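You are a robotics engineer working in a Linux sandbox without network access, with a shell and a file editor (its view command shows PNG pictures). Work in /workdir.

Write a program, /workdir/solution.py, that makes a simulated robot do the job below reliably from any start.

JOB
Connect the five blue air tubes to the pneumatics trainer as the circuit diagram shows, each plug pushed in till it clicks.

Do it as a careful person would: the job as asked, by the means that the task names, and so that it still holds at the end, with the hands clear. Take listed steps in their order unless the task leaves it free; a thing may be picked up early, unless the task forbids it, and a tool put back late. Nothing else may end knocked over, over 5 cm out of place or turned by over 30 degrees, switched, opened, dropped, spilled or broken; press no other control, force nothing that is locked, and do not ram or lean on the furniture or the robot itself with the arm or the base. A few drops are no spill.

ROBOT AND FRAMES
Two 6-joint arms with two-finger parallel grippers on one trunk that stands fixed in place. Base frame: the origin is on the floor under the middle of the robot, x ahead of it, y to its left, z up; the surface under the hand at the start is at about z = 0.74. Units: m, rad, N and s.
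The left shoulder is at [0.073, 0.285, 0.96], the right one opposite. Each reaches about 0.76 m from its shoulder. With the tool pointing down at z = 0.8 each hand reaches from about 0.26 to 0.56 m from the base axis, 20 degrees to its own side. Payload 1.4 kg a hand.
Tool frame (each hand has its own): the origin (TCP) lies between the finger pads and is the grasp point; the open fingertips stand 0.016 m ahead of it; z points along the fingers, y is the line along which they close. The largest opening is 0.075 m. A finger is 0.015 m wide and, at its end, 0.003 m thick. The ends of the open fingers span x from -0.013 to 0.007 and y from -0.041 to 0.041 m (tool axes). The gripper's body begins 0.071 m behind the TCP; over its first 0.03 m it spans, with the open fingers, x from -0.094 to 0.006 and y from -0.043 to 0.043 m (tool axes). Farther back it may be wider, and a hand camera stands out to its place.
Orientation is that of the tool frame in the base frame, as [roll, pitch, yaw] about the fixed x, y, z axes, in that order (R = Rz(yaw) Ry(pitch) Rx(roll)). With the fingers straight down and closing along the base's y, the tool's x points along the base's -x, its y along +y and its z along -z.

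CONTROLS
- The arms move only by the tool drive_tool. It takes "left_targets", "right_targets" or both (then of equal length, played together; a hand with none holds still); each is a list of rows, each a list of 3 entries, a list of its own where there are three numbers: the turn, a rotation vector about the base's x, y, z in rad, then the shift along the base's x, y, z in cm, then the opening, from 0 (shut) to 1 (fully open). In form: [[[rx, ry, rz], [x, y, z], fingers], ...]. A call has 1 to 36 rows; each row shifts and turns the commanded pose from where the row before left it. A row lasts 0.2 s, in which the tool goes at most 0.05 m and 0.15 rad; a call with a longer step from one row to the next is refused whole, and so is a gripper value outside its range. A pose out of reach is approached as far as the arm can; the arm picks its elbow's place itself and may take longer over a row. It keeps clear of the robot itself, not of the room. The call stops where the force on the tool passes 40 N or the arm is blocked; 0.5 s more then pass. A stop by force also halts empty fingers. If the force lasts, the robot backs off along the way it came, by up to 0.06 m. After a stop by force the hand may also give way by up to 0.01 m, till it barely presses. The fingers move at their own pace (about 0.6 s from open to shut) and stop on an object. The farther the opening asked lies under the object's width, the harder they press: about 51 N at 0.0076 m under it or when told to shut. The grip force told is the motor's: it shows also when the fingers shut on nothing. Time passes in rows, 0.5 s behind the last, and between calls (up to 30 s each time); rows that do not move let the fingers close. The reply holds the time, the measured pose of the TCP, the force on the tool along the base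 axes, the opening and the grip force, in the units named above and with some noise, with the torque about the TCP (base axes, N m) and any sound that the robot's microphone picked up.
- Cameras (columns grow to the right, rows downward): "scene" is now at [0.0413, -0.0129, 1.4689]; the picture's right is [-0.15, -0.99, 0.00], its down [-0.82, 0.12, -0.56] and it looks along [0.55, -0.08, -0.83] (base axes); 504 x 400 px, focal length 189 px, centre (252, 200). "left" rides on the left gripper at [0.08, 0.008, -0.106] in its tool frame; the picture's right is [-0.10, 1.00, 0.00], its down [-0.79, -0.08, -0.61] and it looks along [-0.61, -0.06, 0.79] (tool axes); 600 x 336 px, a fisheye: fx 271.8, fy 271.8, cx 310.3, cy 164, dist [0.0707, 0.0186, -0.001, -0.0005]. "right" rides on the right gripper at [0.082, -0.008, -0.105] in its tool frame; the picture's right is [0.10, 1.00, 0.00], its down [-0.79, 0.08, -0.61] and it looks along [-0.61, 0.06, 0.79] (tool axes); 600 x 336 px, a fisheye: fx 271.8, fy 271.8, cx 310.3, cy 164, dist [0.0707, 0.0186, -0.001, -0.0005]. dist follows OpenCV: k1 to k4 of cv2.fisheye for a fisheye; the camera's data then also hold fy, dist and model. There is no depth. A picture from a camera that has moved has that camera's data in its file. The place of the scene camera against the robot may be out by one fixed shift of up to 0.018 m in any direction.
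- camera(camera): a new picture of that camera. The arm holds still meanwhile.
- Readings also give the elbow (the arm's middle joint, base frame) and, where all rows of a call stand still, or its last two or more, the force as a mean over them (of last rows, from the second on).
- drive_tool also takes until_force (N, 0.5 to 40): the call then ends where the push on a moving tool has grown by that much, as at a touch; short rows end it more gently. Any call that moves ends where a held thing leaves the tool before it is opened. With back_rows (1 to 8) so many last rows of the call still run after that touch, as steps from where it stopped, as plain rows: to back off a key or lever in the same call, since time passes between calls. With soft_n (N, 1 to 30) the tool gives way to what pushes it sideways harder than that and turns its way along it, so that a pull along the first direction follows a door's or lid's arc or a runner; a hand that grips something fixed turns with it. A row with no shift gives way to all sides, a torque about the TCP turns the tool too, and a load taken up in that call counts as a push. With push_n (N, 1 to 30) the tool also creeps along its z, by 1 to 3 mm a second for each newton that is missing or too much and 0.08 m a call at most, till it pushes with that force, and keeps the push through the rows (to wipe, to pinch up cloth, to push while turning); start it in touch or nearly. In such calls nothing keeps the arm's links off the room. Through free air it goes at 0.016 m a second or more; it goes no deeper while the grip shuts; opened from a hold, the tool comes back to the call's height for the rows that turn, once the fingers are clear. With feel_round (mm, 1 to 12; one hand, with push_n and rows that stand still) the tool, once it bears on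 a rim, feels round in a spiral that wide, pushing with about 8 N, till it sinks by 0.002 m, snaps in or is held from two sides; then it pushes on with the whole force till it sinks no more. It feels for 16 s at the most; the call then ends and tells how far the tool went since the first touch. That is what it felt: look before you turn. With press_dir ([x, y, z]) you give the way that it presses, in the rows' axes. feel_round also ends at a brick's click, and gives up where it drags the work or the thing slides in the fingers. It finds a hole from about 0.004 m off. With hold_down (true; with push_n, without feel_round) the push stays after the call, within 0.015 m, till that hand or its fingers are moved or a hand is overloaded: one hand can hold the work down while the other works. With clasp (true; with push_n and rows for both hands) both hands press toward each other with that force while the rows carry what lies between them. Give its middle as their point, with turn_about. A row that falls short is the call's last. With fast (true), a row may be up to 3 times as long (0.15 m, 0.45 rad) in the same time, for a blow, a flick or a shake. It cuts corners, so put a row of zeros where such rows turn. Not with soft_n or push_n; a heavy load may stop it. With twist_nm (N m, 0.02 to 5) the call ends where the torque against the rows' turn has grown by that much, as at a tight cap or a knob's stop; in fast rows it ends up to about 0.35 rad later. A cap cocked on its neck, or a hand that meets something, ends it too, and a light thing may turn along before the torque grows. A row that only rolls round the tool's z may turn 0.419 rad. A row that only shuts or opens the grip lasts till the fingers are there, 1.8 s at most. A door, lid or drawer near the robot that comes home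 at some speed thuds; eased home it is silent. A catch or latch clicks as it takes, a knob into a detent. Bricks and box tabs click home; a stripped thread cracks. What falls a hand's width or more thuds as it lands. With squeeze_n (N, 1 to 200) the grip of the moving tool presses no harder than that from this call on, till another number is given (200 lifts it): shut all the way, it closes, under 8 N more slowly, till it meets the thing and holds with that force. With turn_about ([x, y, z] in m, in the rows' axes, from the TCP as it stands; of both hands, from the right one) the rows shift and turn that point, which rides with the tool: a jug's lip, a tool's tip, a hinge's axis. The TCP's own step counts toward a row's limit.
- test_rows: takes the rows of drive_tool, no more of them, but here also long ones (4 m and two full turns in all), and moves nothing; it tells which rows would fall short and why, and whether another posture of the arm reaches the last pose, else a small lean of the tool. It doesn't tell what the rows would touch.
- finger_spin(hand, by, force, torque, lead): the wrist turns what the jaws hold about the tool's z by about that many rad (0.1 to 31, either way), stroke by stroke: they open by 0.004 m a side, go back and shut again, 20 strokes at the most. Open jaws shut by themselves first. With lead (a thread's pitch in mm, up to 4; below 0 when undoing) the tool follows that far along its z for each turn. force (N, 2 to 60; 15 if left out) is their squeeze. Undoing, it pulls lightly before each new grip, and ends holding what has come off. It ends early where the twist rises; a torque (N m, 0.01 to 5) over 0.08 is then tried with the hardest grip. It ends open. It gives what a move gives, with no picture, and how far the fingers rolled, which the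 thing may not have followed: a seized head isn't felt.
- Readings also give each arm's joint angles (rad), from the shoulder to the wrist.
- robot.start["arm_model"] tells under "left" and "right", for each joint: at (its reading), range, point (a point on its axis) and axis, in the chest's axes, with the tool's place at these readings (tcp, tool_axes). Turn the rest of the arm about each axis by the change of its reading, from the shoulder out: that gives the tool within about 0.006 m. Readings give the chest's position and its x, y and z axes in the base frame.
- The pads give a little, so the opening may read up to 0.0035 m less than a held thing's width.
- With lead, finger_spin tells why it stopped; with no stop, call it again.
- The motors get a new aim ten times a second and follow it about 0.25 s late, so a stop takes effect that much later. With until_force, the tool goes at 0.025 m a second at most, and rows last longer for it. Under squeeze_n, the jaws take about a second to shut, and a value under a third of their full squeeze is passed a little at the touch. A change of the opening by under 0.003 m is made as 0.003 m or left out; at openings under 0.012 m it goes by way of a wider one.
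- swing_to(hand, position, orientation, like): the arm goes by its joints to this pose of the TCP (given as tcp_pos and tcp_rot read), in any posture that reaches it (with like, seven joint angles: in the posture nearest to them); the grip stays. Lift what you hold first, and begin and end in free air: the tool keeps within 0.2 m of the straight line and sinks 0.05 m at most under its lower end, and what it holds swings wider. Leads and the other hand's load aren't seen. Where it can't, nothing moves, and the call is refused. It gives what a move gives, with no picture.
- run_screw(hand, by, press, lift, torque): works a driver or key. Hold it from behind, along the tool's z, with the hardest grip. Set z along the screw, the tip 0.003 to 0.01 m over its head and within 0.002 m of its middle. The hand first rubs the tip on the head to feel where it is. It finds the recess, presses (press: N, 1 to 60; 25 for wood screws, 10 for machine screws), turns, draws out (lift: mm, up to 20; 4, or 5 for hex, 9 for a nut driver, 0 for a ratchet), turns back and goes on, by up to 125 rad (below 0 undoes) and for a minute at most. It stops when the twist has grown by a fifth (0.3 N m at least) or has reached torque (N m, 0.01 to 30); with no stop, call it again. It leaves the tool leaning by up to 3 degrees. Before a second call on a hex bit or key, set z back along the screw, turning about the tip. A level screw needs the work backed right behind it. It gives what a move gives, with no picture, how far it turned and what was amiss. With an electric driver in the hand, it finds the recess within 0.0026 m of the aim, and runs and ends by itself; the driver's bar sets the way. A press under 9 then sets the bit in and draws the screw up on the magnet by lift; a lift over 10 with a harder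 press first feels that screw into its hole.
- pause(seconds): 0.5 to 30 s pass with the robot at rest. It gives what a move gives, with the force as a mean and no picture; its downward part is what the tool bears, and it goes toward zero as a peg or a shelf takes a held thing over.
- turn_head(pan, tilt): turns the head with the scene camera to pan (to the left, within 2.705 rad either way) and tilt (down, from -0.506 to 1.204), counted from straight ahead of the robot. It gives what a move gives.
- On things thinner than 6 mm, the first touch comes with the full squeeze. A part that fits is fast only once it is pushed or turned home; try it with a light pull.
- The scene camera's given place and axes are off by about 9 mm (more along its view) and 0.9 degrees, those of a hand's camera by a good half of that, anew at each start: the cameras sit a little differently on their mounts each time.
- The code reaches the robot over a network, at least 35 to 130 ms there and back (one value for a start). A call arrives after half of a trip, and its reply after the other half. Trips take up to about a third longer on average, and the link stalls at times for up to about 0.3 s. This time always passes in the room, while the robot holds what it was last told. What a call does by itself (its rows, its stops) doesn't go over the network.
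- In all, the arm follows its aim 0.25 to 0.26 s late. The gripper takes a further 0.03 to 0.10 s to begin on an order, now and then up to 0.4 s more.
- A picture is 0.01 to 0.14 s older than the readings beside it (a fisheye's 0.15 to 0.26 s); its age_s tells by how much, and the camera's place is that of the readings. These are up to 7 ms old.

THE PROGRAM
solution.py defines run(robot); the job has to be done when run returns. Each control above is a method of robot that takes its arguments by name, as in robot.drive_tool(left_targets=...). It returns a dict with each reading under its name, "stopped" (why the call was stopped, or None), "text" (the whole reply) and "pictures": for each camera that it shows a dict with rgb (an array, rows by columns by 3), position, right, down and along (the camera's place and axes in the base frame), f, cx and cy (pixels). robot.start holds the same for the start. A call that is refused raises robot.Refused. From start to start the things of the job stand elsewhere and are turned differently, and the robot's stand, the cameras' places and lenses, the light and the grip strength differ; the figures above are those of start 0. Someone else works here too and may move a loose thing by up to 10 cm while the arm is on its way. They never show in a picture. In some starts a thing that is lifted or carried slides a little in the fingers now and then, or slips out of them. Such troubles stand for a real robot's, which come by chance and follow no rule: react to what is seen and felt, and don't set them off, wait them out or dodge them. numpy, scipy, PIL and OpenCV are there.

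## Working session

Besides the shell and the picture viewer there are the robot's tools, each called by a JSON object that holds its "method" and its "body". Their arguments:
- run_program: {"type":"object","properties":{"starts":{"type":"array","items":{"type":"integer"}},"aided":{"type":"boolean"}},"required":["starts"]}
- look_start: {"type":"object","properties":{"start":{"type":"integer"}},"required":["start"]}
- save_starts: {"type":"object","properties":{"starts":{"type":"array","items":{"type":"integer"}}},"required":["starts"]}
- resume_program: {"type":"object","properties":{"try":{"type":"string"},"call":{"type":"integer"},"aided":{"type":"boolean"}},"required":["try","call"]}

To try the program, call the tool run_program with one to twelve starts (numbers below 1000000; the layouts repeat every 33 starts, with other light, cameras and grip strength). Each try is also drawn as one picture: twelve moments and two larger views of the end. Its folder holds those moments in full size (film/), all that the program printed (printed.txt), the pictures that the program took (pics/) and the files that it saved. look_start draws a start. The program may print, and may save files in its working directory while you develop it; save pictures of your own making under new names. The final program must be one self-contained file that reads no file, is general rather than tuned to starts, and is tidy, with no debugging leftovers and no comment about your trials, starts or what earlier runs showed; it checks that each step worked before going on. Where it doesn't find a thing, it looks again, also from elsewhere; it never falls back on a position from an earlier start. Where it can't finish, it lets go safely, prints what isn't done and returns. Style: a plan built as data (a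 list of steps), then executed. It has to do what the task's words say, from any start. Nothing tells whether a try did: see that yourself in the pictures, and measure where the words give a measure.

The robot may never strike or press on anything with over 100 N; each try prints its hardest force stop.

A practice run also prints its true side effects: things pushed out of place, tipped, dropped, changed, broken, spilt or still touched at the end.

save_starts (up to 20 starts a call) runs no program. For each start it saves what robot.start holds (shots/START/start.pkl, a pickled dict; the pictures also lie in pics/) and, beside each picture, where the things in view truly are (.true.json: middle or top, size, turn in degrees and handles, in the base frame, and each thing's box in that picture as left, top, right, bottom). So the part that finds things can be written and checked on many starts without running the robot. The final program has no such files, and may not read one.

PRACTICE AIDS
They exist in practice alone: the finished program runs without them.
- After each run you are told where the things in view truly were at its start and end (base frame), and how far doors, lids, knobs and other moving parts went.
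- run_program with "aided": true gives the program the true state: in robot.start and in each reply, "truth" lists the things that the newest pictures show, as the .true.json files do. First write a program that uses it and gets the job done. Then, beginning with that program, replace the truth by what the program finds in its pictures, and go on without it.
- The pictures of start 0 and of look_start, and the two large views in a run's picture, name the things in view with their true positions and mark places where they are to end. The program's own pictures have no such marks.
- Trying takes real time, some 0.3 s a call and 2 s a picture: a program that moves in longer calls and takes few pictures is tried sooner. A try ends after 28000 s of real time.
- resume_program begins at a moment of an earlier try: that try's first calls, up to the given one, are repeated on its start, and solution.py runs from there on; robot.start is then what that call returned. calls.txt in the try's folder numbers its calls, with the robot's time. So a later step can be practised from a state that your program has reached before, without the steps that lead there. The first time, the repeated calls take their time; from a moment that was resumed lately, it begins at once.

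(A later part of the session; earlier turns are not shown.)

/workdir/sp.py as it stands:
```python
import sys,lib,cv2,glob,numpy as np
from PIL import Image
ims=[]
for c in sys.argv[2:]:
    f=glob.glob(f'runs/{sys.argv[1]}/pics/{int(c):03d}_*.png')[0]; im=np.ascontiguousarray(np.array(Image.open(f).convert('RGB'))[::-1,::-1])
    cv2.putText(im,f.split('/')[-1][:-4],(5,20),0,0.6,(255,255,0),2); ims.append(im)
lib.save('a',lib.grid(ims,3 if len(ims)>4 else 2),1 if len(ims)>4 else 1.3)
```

View /workdir/v/a.png

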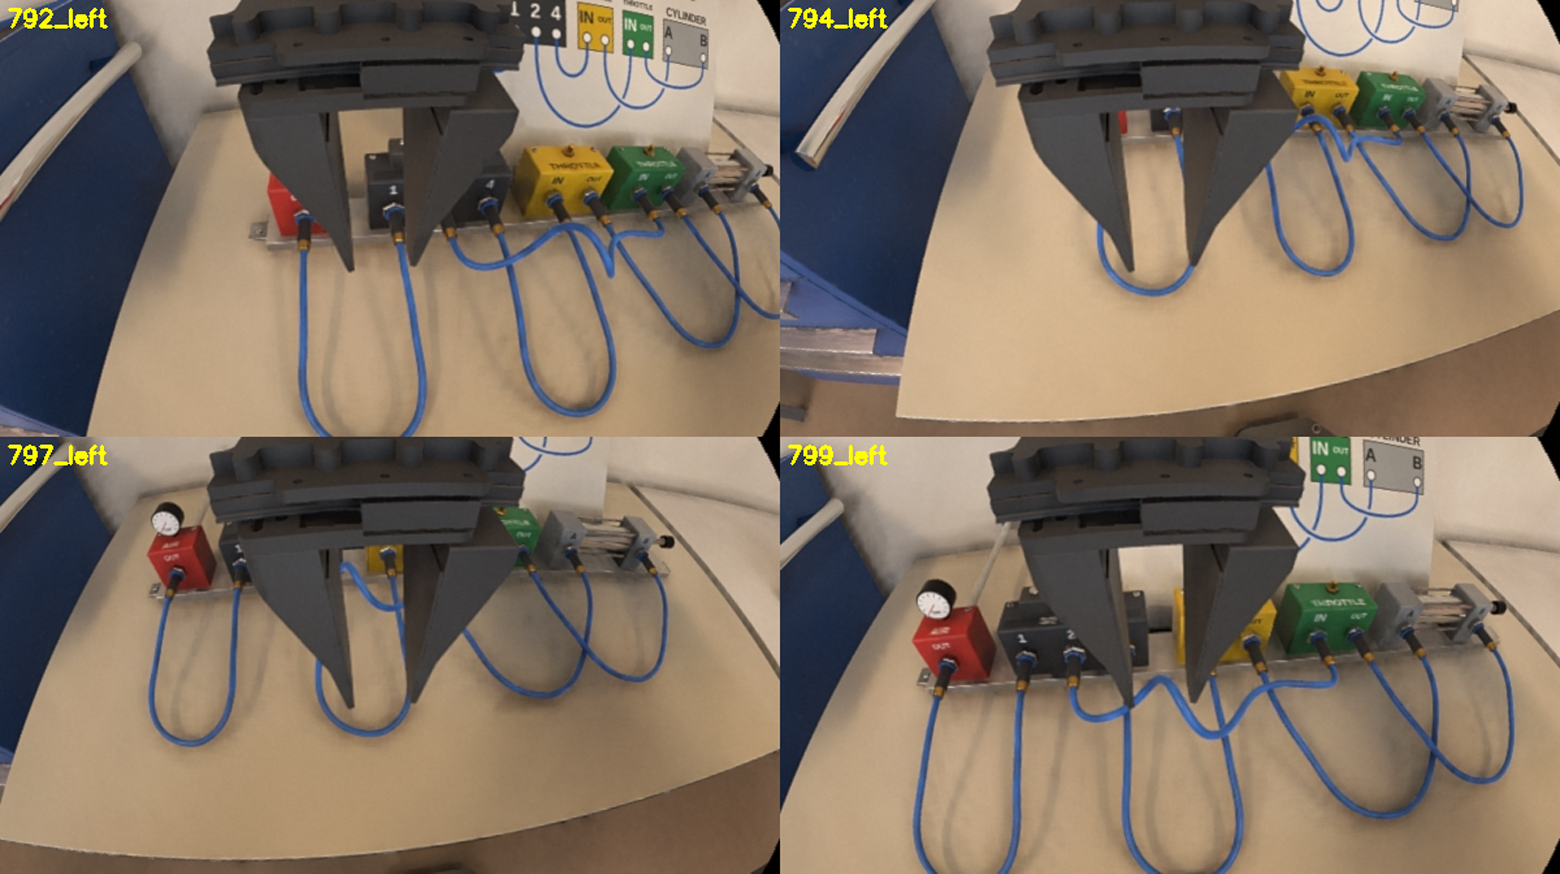

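{"method": "run_program", "body": {"starts": [1584,1587,1590,1593,1596,1599,1602,1605,1608,1611,1614]}}

```text
start 1584: the program ran to its end; ended at 1097 s after 795 calls; force stops 0; side effects: none; picture: runs/067_start1584/film.png
truly, at the start (base frame, m): blue air tube middle [0.329, 0.242, 0.744]; tube plug middle [0.438, 0.276, 0.746], turned -94.0 degrees; tube plug middle [0.432, 0.193, 0.746], turned -94.0 degrees; blue air tube middle [0.337, 0.069, 0.745]; tube plug middle [0.452, 0.058, 0.746], turned -116.0 degrees; tube plug middle [0.41, -0.017, 0.747], turned -117.0 degrees; blue air tube middle [0.417, -0.031, 0.744]; tube plug middle [0.522, 0.014, 0.746], turned -88.0 degrees; tube plug middle [0.524, -0.07, 0.746], turned -88.0 degrees; blue air tube middle [0.402, -0.141, 0.744]; tube plug middle [0.514, -0.117, 0.746], turned -100.0 degrees; tube plug middle [0.5, -0.2, 0.746], turned -100.0 degrees; blue air tube middle [0.391, -0.369, 0.744]; tube plug middle [0.504, -0.36, 0.746], turned -107.0 degrees; tube plug middle [0.48, -0.44, 0.746], turned -107.0 degrees
truly, at the end (base frame, m): blue air tube middle [0.424, 0.164, 0.767]; tube plug middle [0.529, 0.205, 0.784], turned -91.0 degrees; tube plug middle [0.529, 0.125, 0.785], turned -90.0 degrees; blue air tube middle [0.425, -0.002, 0.763]; tube plug middle [0.529, 0.035, 0.784], turned -91.0 degrees; tube plug middle [0.529, -0.038, 0.784], turned -91.0 degrees; blue air tube middle [0.43, -0.176, 0.773]; tube plug middle [0.529, -0.083, 0.785], turned -90.0 degrees; tube plug middle [0.529, -0.268, 0.785], turned -90.0 degrees; blue air tube middle [0.438, -0.037, 0.772]; tube plug middle [0.529, 0.08, 0.785], turned -89.0 degrees; tube plug middle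 [0.529, -0.153, 0.785], turned -91.0 degrees; blue air tube middle [0.431, -0.294, 0.773]; tube plug middle [0.529, -0.198, 0.785], turned -89.0 degrees; tube plug middle [0.529, -0.392, 0.785], turned -90.0 degrees
All five tubes are connected.

start 1587: the program ran to its end; ended at 970 s after 741 calls; force stops 0; side effects: none; picture: runs/067_start1587/film.png
truly, at the start (base frame, m): blue air tube middle [0.392, 0.38, 0.744]; tube plug middle [0.506, 0.379, 0.746], turned -112.0 degrees; tube plug middle [0.474, 0.301, 0.746], turned -112.0 degrees; blue air tube middle [0.26, 0.044, 0.743]; tube plug middle [0.368, 0.078, 0.746], turned -94.0 degrees; tube plug middle [0.363, -0.005, 0.746], turned -94.0 degrees; blue air tube middle [0.409, -0.044, 0.754]; tube plug middle [0.503, 0.022, 0.746], turned -82.0 degrees; tube plug middle [0.516, -0.061, 0.746], turned -81.0 degrees; blue air tube middle [0.326, -0.082, 0.744]; tube plug middle [0.44, -0.075, 0.746], turned -108.0 degrees; tube plug middle [0.413, -0.155, 0.746], turned -108.0 degrees; blue air tube middle [0.35, -0.301, 0.744]; tube plug middle [0.448, -0.242, 0.746], turned -81.0 degrees; tube plug middle [0.461, -0.325, 0.746], turned -81.0 degrees
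truly, at the end (base frame, m): blue air tube middle [0.424, 0.265, 0.767]; tube plug middle [0.529, 0.305, 0.785], turned -90.0 degrees; tube plug middle [0.529, 0.225, 0.785], turned -90.0 degrees; blue air tube middle [0.425, 0.099, 0.764]; tube plug middle [0.529, 0.135, 0.785], turned -91.0 degrees; tube plug middle [0.529, 0.062, 0.784], turned -89.0 degrees; blue air tube middle [0.438, 0.058, 0.773]; tube plug middle [0.529, 0.179, 0.785], turned -88.0 degrees; tube plug middle [0.529, -0.052, 0.785], turned -92.0 degrees; blue air tube middle [0.43, -0.074, 0.771]; tube plug middle [0.529, 0.017, 0.785], turned -89.0 degrees; tube plug middle [0.528, -0.168, 0.784], turned -90.0 degrees; blue air tube middle [0.431, -0.194, 0.769]; tube plug middle [0.528, -0.098, 0.784], turned -88.0 degrees; tube plug middle [0.528, -0.292, 0.784], turned -90.0 degrees
All five tubes are connected.

start 1590: the program ran to its end; ended at 980 s after 732 calls; force stops 0; side effects: none; picture: runs/067_start1590/film.png
truly, at the start (base frame, m): blue air tube middle [0.319, 0.326, 0.744]; tube plug middle [0.429, 0.357, 0.746], turned -96.0 degrees; tube plug middle [0.419, 0.273, 0.746], turned -96.0 degrees; blue air tube middle [0.375, 0.234, 0.744]; tube plug middle [0.493, 0.255, 0.746], turned -109.0 degrees; tube plug middle [0.465, 0.176, 0.746], turned -109.0 degrees; blue air tube middle [0.377, 0.047, 0.744]; tube plug middle [0.489, 0.069, 0.746], turned -100.0 degrees; tube plug middle [0.474, -0.013, 0.746], turned -100.0 degrees; blue air tube middle [0.365, -0.137, 0.744]; tube plug middle [0.463, -0.08, 0.746], turned -80.0 degrees; tube plug middle [0.477, -0.159, 0.746], turned -81.0 degrees; blue air tube middle [0.287, -0.184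, 0.746]; tube plug middle [0.365, -0.252, 0.747], turned -151.0 degrees; tube plug middle [0.354, -0.266, 0.746], turned -122.0 degrees; teal t-shirt middle [0.448, -0.741, 0.77], its own corners (two of the hem, then the upper outer ends) [[0.37, -0.72, 0.742], [0.437, -0.769, 0.744], [0.436, -0.826, 0.741], [0.393, -0.651, 0.741]], the middle of its top edge [0.546, -0.765, 0.749], 17% lying open
truly, at the end (base frame, m): blue air tube middle [0.424, 0.314, 0.77]; tube plug middle [0.529, 0.355, 0.785], turned -90.0 degrees; tube plug middle [0.529, 0.275, 0.785], turned -89.0 degrees; blue air tube middle [0.427, 0.131, 0.763]; tube plug middle [0.529, 0.185, 0.784], turned -89.0 degrees; tube plug middle [0.529, 0.112, 0.784], turned -89.0 degrees; blue air tube middle [0.437, 0.112, 0.77]; tube plug middle [0.529, 0.229, 0.784], turned -88.0 degrees; tube plug middle [0.528, -0.002, 0.784], turned -92.0 degrees; blue air tube middle [0.43, -0.025, 0.77]; tube plug middle [0.529, 0.067, 0.784], turned -88.0 degrees; tube plug middle [0.529, -0.118, 0.785], turned -92.0 degrees; blue air tube middle [0.431, -0.144, 0.772]; tube plug middle [0.529, -0.048, 0.785], turned -89.0 degrees; tube plug middle [0.529, -0.242, 0.785], turned -91.0 degrees; teal t-shirt middle [0.448, -0.741, 0.77], its own corners (two of the hem, then the upper outer ends) [[0.37, -0.72, 0.742], [0.437, -0.769, 0.744], [0.436, -0.826, 0.741], [0.393, -0.651, 0.741]], the middle of its top edge [0.546, -0.765, 0.749], 17% lying open
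All five tubes are connected.

start 1593: the program ran to its end; ended at 833 s after 646 calls; force stops 0; side effects: none; picture: runs/067_start1593/film.png
truly, at the start (base frame, m): blue air tube middle [0.314, 0.141, 0.746]; tube plug middle [0.405, 0.208, 0.746], turned -76.0 degrees; tube plug middle [0.428, 0.129, 0.746], turned -74.0 degrees; blue air tube middle [0.383, 0.108, 0.744]; tube plug middle [0.493, 0.13, 0.746], turned -101.0 degrees; tube plug middle [0.481, 0.047, 0.746], turned -101.0 degrees; blue air tube middle [0.343, -0.06, 0.744]; tube plug middle [0.42, 0.024, 0.746], turned -64.0 degrees; tube plug middle [0.457, -0.051, 0.746], turned -64.0 degrees; blue air tube middle [0.347, -0.177, 0.744]; tube plug middle [0.462, -0.177, 0.746], turned -112.0 degrees; tube plug middle [0.43, -0.255, 0.746], turned -112.0 degrees; blue air tube middle [0.371, -0.407, 0.744]; tube plug middle [0.452, -0.327, 0.746], turned -67.0 degrees; tube plug middle [0.485, -0.404, 0.746], turned -67.0 degrees
truly, at the end (base frame, m): blue air tube middle [0.424, 0.215, 0.77]; tube plug middle [0.529, 0.255, 0.785], turned -90.0 degrees; tube plug middle [0.529, 0.175, 0.785], turned -90.0 degrees; blue air tube middle [0.425, 0.05, 0.765]; tube plug middle [0.529, 0.085, 0.785], turned -90.0 degrees; tube plug middle [0.529, 0.012, 0.785], turned -90.0 degrees; blue air tube middle [0.438, 0.012, 0.769]; tube plug middle [0.529, 0.129, 0.785], turned -89.0 degrees; tube plug middle [0.529, -0.102, 0.785], turned -92.0 degrees; blue air tube middle [0.431, -0.125, 0.769]; tube plug middle [0.529, -0.033, 0.785], turned -89.0 degrees; tube plug middle [0.529, -0.218, 0.785], turned -90.0 degrees; blue air tube middle [0.431, -0.245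, 0.771]; tube plug middle [0.529, -0.148, 0.785], turned -89.0 degrees; tube plug middle [0.529, -0.342, 0.785], turned -90.0 degrees
All five tubes are connected.

start 1596: the program ran to its end; ended at 849 s after 630 calls; force stops 0; side effects: none; picture: runs/067_start1596/film.png
truly, at the start (base frame, m): blue air tube middle [0.405, 0.331, 0.744]; tube plug middle [0.518, 0.314, 0.746], turned -120.0 degrees; tube plug middle [0.476, 0.242, 0.746], turned -120.0 degrees; blue air tube middle [0.397, 0.036, 0.744]; tube plug middle [0.499, 0.09, 0.746], turned -83.0 degrees; blue air tube middle [0.408, -0.007, 0.745]; tube plug middle [0.513, 0.035, 0.746], turned -90.0 degrees; tube plug middle [0.514, -0.036, 0.746], turned -82.0 degrees; blue air tube middle [0.333, -0.188, 0.744]; tube plug middle [0.414, -0.108, 0.746], turned -67.0 degrees; tube plug middle [0.447, -0.185, 0.746], turned -67.0 degrees; blue air tube middle [0.362, -0.361, 0.744]; tube plug middle [0.455, -0.295, 0.746], turned -76.0 degrees; tube plug middle [0.475, -0.376, 0.746], turned -76.0 degrees; circuit diagram middle [0.712, -0.113, 0.873], turned -88.0 degrees
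truly, at the end (base frame, m): blue air tube middle [0.424, 0.264, 0.767]; tube plug middle [0.529, 0.305, 0.785], turned -90.0 degrees; tube plug middle [0.529, 0.225, 0.784], turned -89.0 degrees; blue air tube middle [0.425, 0.097, 0.764]; tube plug middle [0.529, 0.135, 0.785], turned -90.0 degrees; tube plug middle [0.529, 0.062, 0.785], turned -89.0 degrees; blue air tube middle [0.438, 0.063, 0.772]; tube plug middle [0.529, 0.179, 0.785], turned -89.0 degrees; tube plug middle [0.529, -0.052, 0.785], turned -91.0 degrees; blue air tube middle [0.43, -0.075, 0.771]; tube plug middle [0.529, 0.017, 0.785], turned -89.0 degrees; tube plug middle [0.529, -0.168, 0.785], turned -90.0 degrees; blue air tube middle [0.431, -0.194, 0.77]; tube plug middle [0.529, -0.098, 0.785], turned -89.0 degrees; tube plug middle [0.528, -0.292, 0.784], turned -91.0 degrees
All five tubes are connected.

start 1599: the program ran to its end; ended at 948 s after 708 calls; force stops 0; side effects: none; picture: runs/067_start1599/film.png
truly, at the start (base frame, m): blue air tube middle [0.355, 0.235, 0.744]; tube plug middle [0.41, 0.334, 0.746], turned -52.0 degrees; tube plug middle [0.466, 0.267, 0.746], turned -52.0 degrees; blue air tube middle [0.353, 0.188, 0.748]; tube plug middle [0.456, 0.139, 0.747], turned -137.0 degrees; tube plug middle [0.401, 0.088, 0.746], turned -132.0 degrees; blue air tube middle [0.399, 0.015, 0.744]; tube plug middle [0.496, 0.075, 0.746], turned -80.0 degrees; tube plug middle [0.51, -0.008, 0.746], turned -80.0 degrees; blue air tube middle [0.349, -0.172, 0.748]; tube plug middle [0.433, -0.093, 0.746], turned -68.0 degrees; tube plug middle [0.459, -0.164, 0.746], turned -63.0 degrees; blue air tube middle [0.357, -0.165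, 0.746]; tube plug middle [0.467, -0.144, 0.747], turned -100.0 degrees; tube plug middle [0.456, -0.222, 0.746], turned -99.0 degrees; teal t-shirt middle [0.448, -0.791, 0.77], its own corners (two of the hem, then the upper outer ends) [[0.37, -0.77, 0.742], [0.437, -0.819, 0.744], [0.436, -0.876, 0.741], [0.393, -0.701, 0.741]], the middle of its top edge [0.546, -0.815, 0.749], 17% lying open
truly, at the end (base frame, m): blue air tube middle [0.424, 0.265, 0.768]; tube plug middle [0.529, 0.305, 0.785], turned -91.0 degrees; tube plug middle [0.529, 0.225, 0.785], turned -90.0 degrees; blue air tube middle [0.425, 0.099, 0.764]; tube plug middle [0.529, 0.135, 0.785], turned -91.0 degrees; tube plug middle [0.529, 0.062, 0.784], turned -90.0 degrees; blue air tube middle [0.438, 0.065, 0.771]; tube plug middle [0.529, 0.18, 0.785], turned -89.0 degrees; tube plug middle [0.528, -0.052, 0.784], turned -92.0 degrees; blue air tube middle [0.431, -0.077, 0.768]; tube plug middle [0.529, 0.017, 0.785], turned -88.0 degrees; tube plug middle [0.529, -0.168, 0.784], turned -91.0 degrees; blue air tube middle [0.431, -0.196, 0.77]; tube plug middle [0.528, -0.098, 0.784], turned -89.0 degrees; tube plug middle [0.528, -0.292, 0.784], turned -91.0 degrees
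All five tubes are connected.

start 1602: the program ran to its end; ended at 862 s after 670 calls; force stops 0; side effects: none; picture: runs/067_start1602/film.png
truly, at the start (base frame, m): blue air tube middle [0.258, 0.247, 0.743]; tube plug middle [0.36, 0.3, 0.746], turned -84.0 degrees; tube plug middle [0.368, 0.216, 0.746], turned -84.0 degrees; blue air tube middle [0.332, 0.042, 0.744]; tube plug middle [0.434, 0.088, 0.746], turned -88.0 degrees; tube plug middle [0.442, 0.008, 0.746], turned -87.0 degrees; blue air tube middle [0.381, -0.06, 0.744]; tube plug middle [0.497, -0.07, 0.746], turned -119.0 degrees; tube plug middle [0.448, -0.158, 0.746], turned -124.0 degrees; blue air tube middle [0.379, -0.167, 0.746]; tube plug middle [0.466, -0.084, 0.747], turned -68.0 degrees; tube plug middle [0.496, -0.198, 0.746], turned -83.0 degrees; blue air tube middle [0.313, -0.316, 0.744]; tube plug middle [0.421, -0.28, 0.746], turned -93.0 degrees; tube plug middle [0.417, -0.364, 0.746], turned -93.0 degrees; teal t-shirt middle [0.448, -0.79, 0.77], its own corners (two of the hem, then the upper outer ends) [[0.371, -0.769, 0.742], [0.437, -0.819, 0.744], [0.436, -0.876, 0.741], [0.393, -0.701, 0.741]], the middle of its top edge [0.547, -0.815, 0.749], 17% lying open
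truly, at the end (base frame, m): blue air tube middle [0.424, 0.265, 0.77]; tube plug middle [0.529, 0.305, 0.785], turned -90.0 degrees; tube plug middle [0.529, 0.225, 0.785], turned -90.0 degrees; blue air tube middle [0.425, 0.098, 0.764]; tube plug middle [0.529, 0.135, 0.785], turned -91.0 degrees; tube plug middle [0.529, 0.062, 0.785], turned -90.0 degrees; blue air tube middle [0.437, 0.063, 0.773]; tube plug middle [0.529, 0.18, 0.785], turned -88.0 degrees; tube plug middle [0.529, -0.052, 0.785], turned -91.0 degrees; blue air tube middle [0.43, -0.074, 0.771]; tube plug middle [0.529, 0.017, 0.785], turned -89.0 degrees; tube plug middle [0.529, -0.168, 0.785], turned -91.0 degrees; blue air tube middle [0.432, -0.194, 0.77]; tube plug middle [0.529, -0.098, 0.785], turned -89.0 degrees; tube plug middle [0.529, -0.292, 0.785], turned -91.0 degrees
All five tubes are connected.

start 1605: the program ran to its end; ended at 1011 s after 760 calls; force stops 0; side effects: none; picture: runs/067_start1605/film.png
truly, at the start (base frame, m): blue air tube middle [0.408, 0.312, 0.744]; tube plug middle [0.499, 0.382, 0.746], turned -74.0 degrees; tube plug middle [0.522, 0.301, 0.746], turned -74.0 degrees; blue air tube middle [0.399, 0.161, 0.744]; tube plug middle [0.51, 0.19, 0.746], turned -97.0 degrees; tube plug middle [0.5, 0.107, 0.746], turned -96.0 degrees; blue air tube middle [0.356, 0.003, 0.744]; tube plug middle [0.464, 0.041, 0.746], turned -93.0 degrees; tube plug middle [0.46, -0.046, 0.746], turned -94.0 degrees; blue air tube middle [0.312, 0.004, 0.746]; tube plug middle [0.42, -0.02, 0.746], turned -125.0 degrees; tube plug middle [0.385, -0.083, 0.746], turned -119.0 degrees; blue air tube middle [0.412, -0.256, 0.744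]; tube plug middle [0.515, -0.207, 0.746], turned -86.0 degrees; tube plug middle [0.521, -0.291, 0.746], turned -86.0 degrees
truly, at the end (base frame, m): blue air tube middle [0.424, 0.264, 0.768]; tube plug middle [0.529, 0.305, 0.785], turned -90.0 degrees; tube plug middle [0.529, 0.225, 0.785], turned -90.0 degrees; blue air tube middle [0.425, 0.099, 0.763]; tube plug middle [0.529, 0.135, 0.784], turned -90.0 degrees; tube plug middle [0.529, 0.062, 0.784], turned -90.0 degrees; blue air tube middle [0.431, -0.076, 0.767]; tube plug middle [0.529, 0.017, 0.785], turned -88.0 degrees; tube plug middle [0.528, -0.168, 0.784], turned -91.0 degrees; blue air tube middle [0.448, 0.073, 0.773]; tube plug middle [0.529, 0.18, 0.785], turned -89.0 degrees; tube plug middle [0.529, -0.052, 0.785], turned -91.0 degrees; blue air tube middle [0.431, -0.194, 0.769]; tube plug middle [0.529, -0.098, 0.785], turned -89.0 degrees; tube plug middle [0.528, -0.292, 0.784], turned -91.0 degrees
All five tubes are connected.

start 1608: the program ran to its end; ended at 1033 s after 780 calls; force stops 0; side effects: none; picture: runs/067_start1608/film.png
truly, at the start (base frame, m): blue air tube middle [0.295, 0.232, 0.744]; tube plug middle [0.364, 0.323, 0.746], turned -59.0 degrees; tube plug middle [0.408, 0.251, 0.746], turned -59.0 degrees; blue air tube middle [0.393, 0.006, 0.745]; tube plug middle [0.473, 0.079, 0.746], turned -63.0 degrees; tube plug middle [0.511, 0.005, 0.746], turned -63.0 degrees; blue air tube middle [0.329, -0.019, 0.752]; tube plug middle [0.427, 0.041, 0.746], turned -82.0 degrees; tube plug middle [0.439, -0.042, 0.746], turned -82.0 degrees; blue air tube middle [0.282, 0.021, 0.743]; tube plug middle [0.394, -0.001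, 0.746], turned -123.0 degrees; tube plug middle [0.349, -0.071, 0.746], turned -123.0 degrees; blue air tube middle [0.325, -0.151, 0.744]; tube plug middle [0.439, -0.15, 0.746], turned -111.0 degrees; tube plug middle [0.409, -0.229, 0.746], turned -111.0 degrees
truly, at the end (base frame, m): blue air tube middle [0.424, 0.264, 0.765]; tube plug middle [0.529, 0.305, 0.784], turned -90.0 degrees; tube plug middle [0.529, 0.225, 0.784], turned -90.0 degrees; blue air tube middle [0.426, 0.111, 0.766]; tube plug middle [0.529, 0.135, 0.785], turned -90.0 degrees; tube plug middle [0.529, 0.062, 0.785], turned -89.0 degrees; blue air tube middle [0.438, 0.062, 0.773]; tube plug middle [0.529, 0.179, 0.785], turned -89.0 degrees; tube plug middle [0.529, -0.052, 0.784], turned -92.0 degrees; blue air tube middle [0.442, -0.064, 0.775]; tube plug middle [0.529, 0.017, 0.785], turned -90.0 degrees; tube plug middle [0.528, -0.168, 0.784], turned -90.0 degrees; blue air tube middle [0.431, -0.195, 0.772]; tube plug middle [0.529, -0.098, 0.785], turned -89.0 degrees; tube plug middle [0.528, -0.292, 0.784], turned -91.0 degrees
All five tubes are connected.

start 1611: the program ran to its end; ended at 1173 s after 884 calls; force stops 1, the hardest at 40 N; side effects: none; picture: runs/067_start1611/film.png
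truly, at the start (base frame, m): blue air tube middle [0.37, 0.444, 0.744]; tube plug middle [0.479, 0.478, 0.746], turned -94.0 degrees; tube plug middle [0.473, 0.394, 0.746], turned -94.0 degrees; blue air tube middle [0.299, 0.206, 0.744]; tube plug middle [0.392, 0.273, 0.746], turned -75.0 degrees; tube plug middle [0.413, 0.192, 0.746], turned -75.0 degrees; blue air tube middle [0.41, 0.225, 0.748]; tube plug middle [0.522, 0.222, 0.746], turned -113.0 degrees; tube plug middle [0.49, 0.145, 0.746], turned -113.0 degrees; blue air tube middle [0.328, 0.065, 0.744]; tube plug middle [0.431, 0.114, 0.746], turned -86.0 degrees; tube plug middle [0.437, 0.03, 0.746], turned -86.0 degrees; blue air tube middle [0.382, -0.226, 0.744]; tube plug middle [0.495, -0.211, 0.746], turned -104.0 degrees; tube plug middle [0.475, -0.293, 0.746], turned -104.0 degrees
truly, at the end (base frame, m): blue air tube middle [0.424, 0.365, 0.768]; tube plug middle [0.529, 0.405, 0.785], turned -91.0 degrees; tube plug middle [0.529, 0.325, 0.785], turned -90.0 degrees; blue air tube middle [0.447, 0.171, 0.774]; tube plug middle [0.529, 0.279, 0.785], turned -89.0 degrees; tube plug middle [0.529, 0.047, 0.784], turned -90.0 degrees; blue air tube middle [0.427, 0.197, 0.764]; tube plug middle [0.529, 0.235, 0.784], turned -90.0 degrees; tube plug middle [0.528, 0.162, 0.784], turned -91.0 degrees; blue air tube middle [0.431, 0.024, 0.77]; tube plug middle [0.529, 0.117, 0.785], turned -89.0 degrees; tube plug middle [0.529, -0.068, 0.785], turned -90.0 degrees; blue air tube middle [0.431, -0.095, 0.772]; tube plug middle [0.529, 0.002, 0.784], turned -89.0 degrees; tube plug middle [0.529, -0.192, 0.785], turned -91.0 degrees; teal t-shirt middle [0.448, -0.691, 0.77], its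 own corners (two of the hem, then the upper outer ends) [[0.37, -0.67, 0.742], [0.437, -0.719, 0.744], [0.436, -0.776, 0.741], [0.393, -0.601, 0.741]], the middle of its top edge [0.546, -0.715, 0.749], 17% lying open
While connecting valve 2 to green IN: the tube is caught
While connecting valve 2 to green IN: the tube is caught
All five tubes are connected.

start 1614: the program ran to its end; ended at 1052 s after 804 calls; force stops 0; side effects: none; picture: runs/067_start1614/film.png
truly, at the start (base frame, m): blue air tube middle [0.404, 0.299, 0.744]; tube plug middle [0.513, 0.333, 0.746], turned -94.0 degrees; tube plug middle [0.507, 0.249, 0.746], turned -94.0 degrees; blue air tube middle [0.361, 0.112, 0.748]; tube plug middle [0.446, 0.182, 0.747], turned -70.0 degrees; tube plug middle [0.468, 0.134, 0.747], turned -58.0 degrees; blue air tube middle [0.416, 0.123, 0.744]; tube plug middle [0.525, 0.155, 0.746], turned -97.0 degrees; tube plug middle [0.519, 0.07, 0.746], turned -96.0 degrees; blue air tube middle [0.344, -0.124, 0.744]; tube plug middle [0.458, -0.12, 0.746], turned -109.0 degrees; tube plug middle [0.43, -0.199, 0.746], turned -109.0 degrees; blue air tube middle [0.295, -0.311, 0.744]; tube plug middle [0.369, -0.224, 0.746], turned -62.0 degrees; tube plug middle [0.409, -0.298, 0.746], turned -62.0 degrees; circuit diagram middle [0.705, -0.13, 0.873], turned -92.0 degrees
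truly, at the end (base frame, m): blue air tube middle [0.424, 0.265, 0.767]; tube plug middle [0.529, 0.305, 0.785], turned -90.0 degrees; tube plug middle [0.529, 0.225, 0.784], turned -91.0 degrees; blue air tube middle [0.425, 0.098, 0.764]; tube plug middle [0.529, 0.135, 0.785], turned -90.0 degrees; tube plug middle [0.529, 0.062, 0.785], turned -91.0 degrees; blue air tube middle [0.437, 0.065, 0.771]; tube plug middle [0.529, 0.179, 0.785], turned -88.0 degrees; tube plug middle [0.528, -0.052, 0.784], turned -91.0 degrees; blue air tube middle [0.43, -0.075, 0.769]; tube plug middle [0.529, 0.017, 0.784], turned -89.0 degrees; tube plug middle [0.528, -0.168, 0.784], turned -91.0 degrees; blue air tube middle [0.431, -0.194, 0.769]; tube plug middle [0.529, -0.098, 0.785], turned -90.0 degrees; tube plug middle [0.528, -0.292, 0.784], turned -90.0 degrees
While connecting valve 2 to green IN: the fingers have lost their hold
All five tubes are connected.
```

```bash
cd /workdir && R=runs/067_start1611; head -c 1500 $R/printed.txt; echo; head -5 $R/calls.txt; cut -d' ' -f4- $R/calls.txt | sort | uniq -c | sort -rn | head; grep -n -iE "stop|force" $R/calls.txt | head; R=runs/067_start1614;  cut -d' ' -f4- $R/calls.txt | sort | uniq -c | sort -rn | head; cat src/3_arm.py
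```

```text
While connecting valve 2 to green IN: the tube is caught
While connecting valve 2 to green IN: the tube is caught
All five tubes are connected.

1 2.6 s drive_tool
2 6.0 s drive_tool
3 7.2 s turn_head
4 8.3 s pause
5 8.4 s camera
    683 drive_tool
    183 camera
     16 test_rows
      1 turn_head
      1 pause
    608 drive_tool
    177 camera
     17 test_rows
      1 turn_head
      1 pause
# ---------------------------------------------------------------- the arms

class Arm:
    """One arm: keeps track of its commanded pose and moves it in true coordinates."""

    STIFFNESS = np.array([80, 80, 80, 11, 10, 10])
    FRICTION_MISS = np.repeat([0.004, 0.02], 3)
    MAX_ROWS = 36

    def __init__(self, robot, side):
        self.robot, self.side = robot, side
        self.sign = 1 if side == "left" else -1
        chest = pose(robot.start["chest position"], orthonormal(robot.start["chest axes"]).T)
        self.chain = Chain(robot.start["arm_model"][side], chest)
        self.parked = hand_pose([0.27, 0.42 * self.sign, 1.0], 0.0)
        self.calibration = None
        self.play = np.zeros(6)
        self.aim_off = np.zeros(3)
        self.opening = 1.0
        self.clicks = self.pops = 0
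        self._note(robot.start)
        self.command = self.read
        self.camera_in_tool = inverse(self.read) @ Camera(robot.start["pictures"][side]).read_frame

    def _note(self, reply):
        roll, pitch, yaw = reply[f"{self.side}_tcp_rot"]
        turn = rotation(yaw * Z_AXIS) @ rotation(pitch * Y_AXIS) @ rotation(roll * X_AXIS)
        self.read = pose(reply[f"{self.side}_tcp_pos"], turn)
        self.angles = np.array(reply[f"{self.side}_joint angles"])[self.chain.live]
        self.gap = reply[f"{self.side}_opening"]
        self.clock = reply["clock"]
        self._listen(reply)

    def _listen(self, reply):
        """A plug snaps as it goes home, and pops as it is pulled out."""
        self.clicks += "snap" in reply.get("text", "")
        self.pops += "pop" in reply.get("text", "")

    def _bend(self, angles):
        if self.calibration is None:
            return np.eye(4)
        return self.calibration.bend(self.side, self.chain.posture(angles), self.play)

    @property
    def true(self):
        return self._bend(self.angles) @ self.read

    @property
    def holds_plug(self):
        return self.opening == 0 and 0.008 < self.gap < 0.0125

    def to_read(self, target):
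        """The reading at which the tool truly has the given pose."""
        read = target
        for _ in range(3):
            read = inverse(self._bend(self.chain.solve(read)[0])) @ target
        return read

    def room(self, target, elbow=0.3):
        """Least distance of a joint from its limits at a true pose; below 0 out of reach.

        The elbow counts as at its limit when it is bent by the given angle.
        """
        angles, error = self.chain.solve(inverse(self._bend(self.chain.solve(target)[0])) @ target)
        low, high = self.chain.limits.T
        margins = np.minimum(angles - np.r_[low[:2], elbow, low[3:]], high - angles)
        return margins.min() if error < 5e-4 else -1 - error

    def rows(self, poses):
        """The rows that lead through commanded poses."""
        steps = [difference(start, end) for start, end in zip([self.command, *poses], poses)]
        return [[step[3:].tolist(), (100 * step[:3]).tolist(), self.opening] for step in steps]

    def _drive(self, poses):
        """One call through commanded poses; returns the reply's text if it ended early."""
        reply = self.robot.drive_tool(**{f"{self.side}_targets": self.rows(poses)})
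        self._note(reply)
        ended = reply["stopped"] or "out of reach" in reply["text"]
        if ended: debug("stopped", self.side, reply["stopped"] or reply["text"].split("out of reach")[1][:120])
        self.command = self.read if ended else poses[-1]
        return reply["text"] if ended else None

    def glide(self, *commands, stride=0.045, rest=0, ease=False):
        """Straight moves through commanded poses, then rows at rest; tells whether all ran.

        An arm that has come up against the robot's body gets a little away from it.
        """
        poses = [self.command]
        for command in commands:
            start, step = poses[-1], difference(poses[-1], command)
            count = int(max(np.linalg.norm(step[:3]) / stride, np.linalg.norm(step[3:]) / 0.145)) + 1
            poses += [advanced(start, step * (k + 1) / count) for k in range(count)]
        if ease:
            poses[-1:] = [advanced(poses[-2], share * difference(*poses[-2:])) for share in (0.6, 0.9, 1)]
        poses += poses[-1:] * rest
        for first in range(1, len(poses), self.MAX_ROWS):
            why = self._drive(poses[first:first + self.MAX_ROWS])
            if why:
                if "robot's body" in why:
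                    self._drive([shifted(self.read, [0.02, 0.01 * self.sign, 0])])
                return False
        return True

    def travel(self, *targets, stride=0.035):
        """Move through true poses in free air and come to rest gently.

        A miss beyond what friction explains means that the command is not where it is thought to be.
        """
        reads = [self.to_read(target) for target in targets]
        for _ in range(5):
            if self.glide(*reads, stride=stride, rest=1, ease=True):
                miss = difference(reads[-1], self.read)
                excess = miss - np.clip(miss, -self.FRICTION_MISS, self.FRICTION_MISS)
                self.command = advanced(self.command, 0.7 * excess)
                if (abs(excess) < self.FRICTION_MISS).all():
                    return
                debug("resync", miss * 1e3)
            reads = reads[-1:]
        raise Trouble(f"the {self.side} hand does not get where it should")

    def carry(self, *targets):
        """Move what the hand holds in short stages, and no farther once it is lost or caught."""
        for target in targets:
            start, step = self.command, difference(self.command, self.to_read(target))
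            count = int(max(np.linalg.norm(step[:3]) / 0.032, np.linalg.norm(step[3:]) / 0.28)) + 1
            for stage in range(1, count + 1):
                if not self.glide(advanced(start, step * stage / count), stride=0.017) or self.gap < 0.002:
                    raise Trouble("the fingers have lost their hold")
                debug("  lag", (self.command - self.read)[:3, 3] * 1e3)
                if np.linalg.norm((self.command - self.read)[:3, 3]) > 0.02:
                    raise Trouble("the tube is caught")

    def approach(self, target, way, tolerance, tries=4):
        """Come to a true pose along the vector `way`, again if the tool ends off that line.

        The joints stick, so each try is aimed off by a part of the errors so far.
        """
        read, along = self.to_read(target), unit(way)
        for _ in range(tries):
            aim = shifted(read, self.aim_off)
            self.glide(shifted(aim, -way), stride=0.01)
            self.glide(aim, stride=0.004, rest=1)
            error = (read - self.read)[:3, 3]
            debug("  approach", error * 1e3)
            self.aim_off = np.clip(self.aim_off + 0.5 * error, -0.004, 0.004)
            if np.linalg.norm(np.cross(error, along)) < tolerance:
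                return

    def press(self, read, point, along, forces):
        """Press with a point of the tool by aiming the soft joints past a read pose.

        The force runs through the given values, as fast as the rows allow; tells whether all ran.
        """
        angles = self.chain.solve(read)[0]
        give = along @ self.chain.jacobian(angles, apply(read, point))[:3] / self.STIFFNESS
        base = inverse(self.chain.forward(angles)[0]) @ read

        def aim(force):
            return shifted(self.chain.forward(angles + force * give)[0] @ base, self.aim_off)

        step = difference(aim(0), aim(1))
        per_row = min(0.046 / np.linalg.norm(step[:3]), 0.14 / np.linalg.norm(step[3:]))
        ramps = [np.linspace(start, end, int(abs(end - start) / per_row) + 2)[1:]
                 for start, end in zip(forces, forces[1:])]
        return self.glide(*map(aim, np.concatenate([forces[:1], *ramps])), stride=0.049)

    def grip(self, width):
        self.opening = float(width / FULL_OPENING)
        self.glide(rest=2)

    def look(self, wanted, holding=False):
        """A picture of the hand camera, placed by the landmarks that it shows."""
        reply = self.robot.camera(camera=self.side)
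        self._listen(reply)
        picture = reply["pictures"][self.side]
        shot = Shot(picture)
        shot.sighting = Sighting(self.side, Camera(picture), self.chain.posture(self.angles))
        self.calibration.learn(shot, wanted)
        self.play = self.calibration.play(shot.sighting)
        free = gripper_mask(shot, self.camera_in_tool @ self.calibration.mount(self.side), self.gap)
        shot.layers = colour_layers(shot, self.calibration.table, free)
        if holding:
            shot.layers[..., SEEN] = 1
        return shot

    def rise(self):
        """Straight up until the hand is clear of the trainer."""
        if self.true[2, 3] < TABLE_HEIGHT + 0.1:
            self.glide(shifted(self.read, (TABLE_HEIGHT + 0.12 - self.true[2, 3]) * Z_AXIS), stride=0.03)

    def park(self):
        self.rise()
        self.travel(self.parked)
```

View /workdir/runs/067_start1611/film.png

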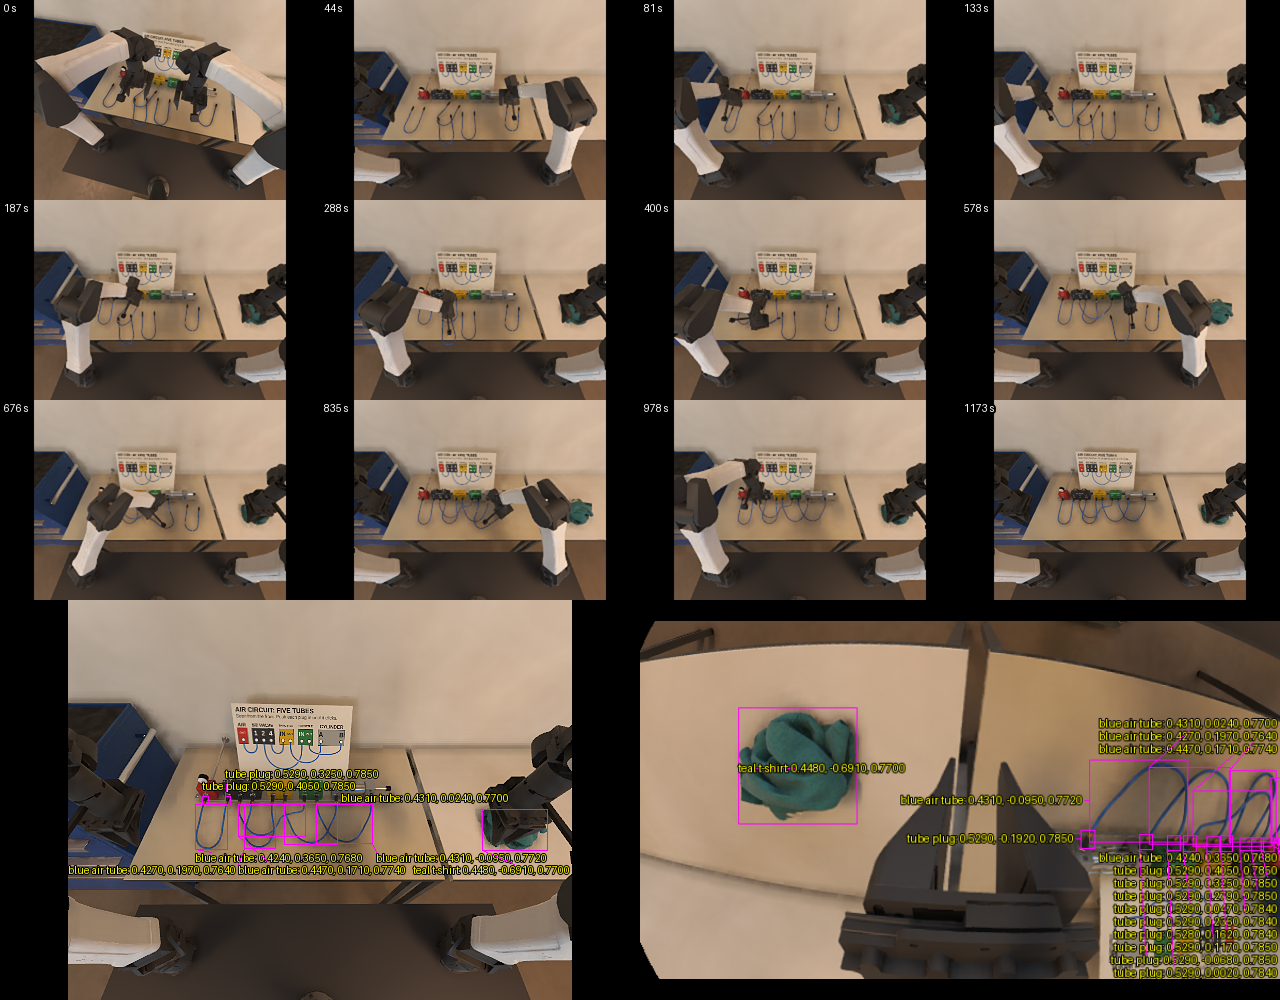

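```bash
cd /workdir && R=runs/067_start1611; ls $R/pics/*.png | sed 's/.*\///; s/.png//' | sort -n | tail -n +4 > /tmp/a; grep camera $R/calls.txt | cut -d' ' -f1-2 | paste -d: /tmp/a - | awk -F'[: ]' '$3>270 && $3<720' | tr '\n' ';'; echo; grep test_rows $R/calls.txt | tr '\n' ';'
```

```text
242_left:209 272.2;262_left:227 293.6;264_left:229 295.8;266_left:231 298.2;268_left:233 300.4;272_left:236 308.6;294_left:257 331.9;296_left:259 334.1;298_left:261 336.4;300_left:263 338.7;304_left:266 344.8;315_left:277 355.9;321_left:282 360.7;331_left:292 373.6;333_left:294 375.8;335_left:296 378.2;338_left:298 380.4;340_left:300 385.1;342_left:302 387.3;344_left:304 389.7;346_left:306 391.9;349_left:309 399.3;371_left:329 421.9;373_left:331 424.1;375_left:333 426.5;377_left:335 428.8;380_left:338 435.9;398_left:355 455.6;400_left:357 458.0;402_left:359 460.4;404_left:361 462.6;408_left:364 469.6;433_left:388 496.4;435_left:390 498.6;437_left:392 501.0;439_left:394 503.2;442_left:397 509.6;458_left:412 524.7;463_left:417 529.5;473_left:427 542.4;475_left:429 544.6;477_left:431 547.0;480_left:433 549.3;484_right:437 561.1;486_right:439 563.3;488_right:441 565.7;502_right:454 579.0;507_right:459 584.0;526_right:478 607.7;529_right:480 610.3;531_right:482 612.5;533_right:484 614.7;537_left:488 627.0;539_left:490 629.5;541_left:492 634.7;554_left:504 651.2;556_left:506 653.5;558_left:508 655.9;560_left:510 658.1;563_left:513 665.3;583_left:532 685.6;589_left:538 692.0;
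46 70.2 s test_rows;89 122.6 s test_rows;131 176.5 s test_rows;171 226.1 s test_rows;207 269.7 s test_rows;234 306.1 s test_rows;264 342.1 s test_rows;307 395.6 s test_rows;336 433.2 s test_rows;362 467.1 s test_rows;395 506.9 s test_rows;434 553.4 s test_rows;485 619.9 s test_rows;511 662.0 s test_rows;602 775.4 s test_rows;645 828.6 s test_rows;
```

```bash
cd /workdir && python3 sp.py 067_start1611 268 272 300 304 346 349 377 380 404 408 439 442; sed -n '236,257p;309,329p;338,355p;364,388p' runs/067_start1611/calls.txt | cut -d' ' -f1,2 | tr '\n' ';'
```

```text
236 308.6;237 309.8;238 311.4;239 312.8;240 314.5;241 315.3;242 316.3;243 317.3;244 318.3;245 319.3;246 320.3;247 321.3;248 322.3;249 323.3;250 324.3;251 325.3;252 326.3;253 327.3;254 328.5;255 329.7;256 331.8;257 331.9;309 399.3;310 400.4;311 402.0;312 403.4;313 405.1;314 406.1;315 407.1;316 408.1;317 409.1;318 410.1;319 411.1;320 412.1;321 413.1;322 414.1;323 415.2;324 416.2;325 417.2;326 418.4;327 419.4;328 421.8;329 421.9;338 435.9;339 437.1;340 438.4;341 439.5;342 440.9;343 442.3;344 443.5;345 444.3;346 445.3;347 446.3;348 447.3;349 449.3;350 450.3;351 451.5;352 452.7;353 453.7;354 455.6;355 455.6;364 469.6;365 470.7;366 472.1;367 473.1;368 474.5;369 475.5;370 476.9;371 477.9;372 479.3;373 480.7;374 482.4;375 483.2;376 484.2;377 485.2;378 486.2;379 487.2;380 488.1;381 489.1;382 490.1;383 491.1;384 492.3;385 493.5;386 494.5;387 496.3;388 496.4;
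```

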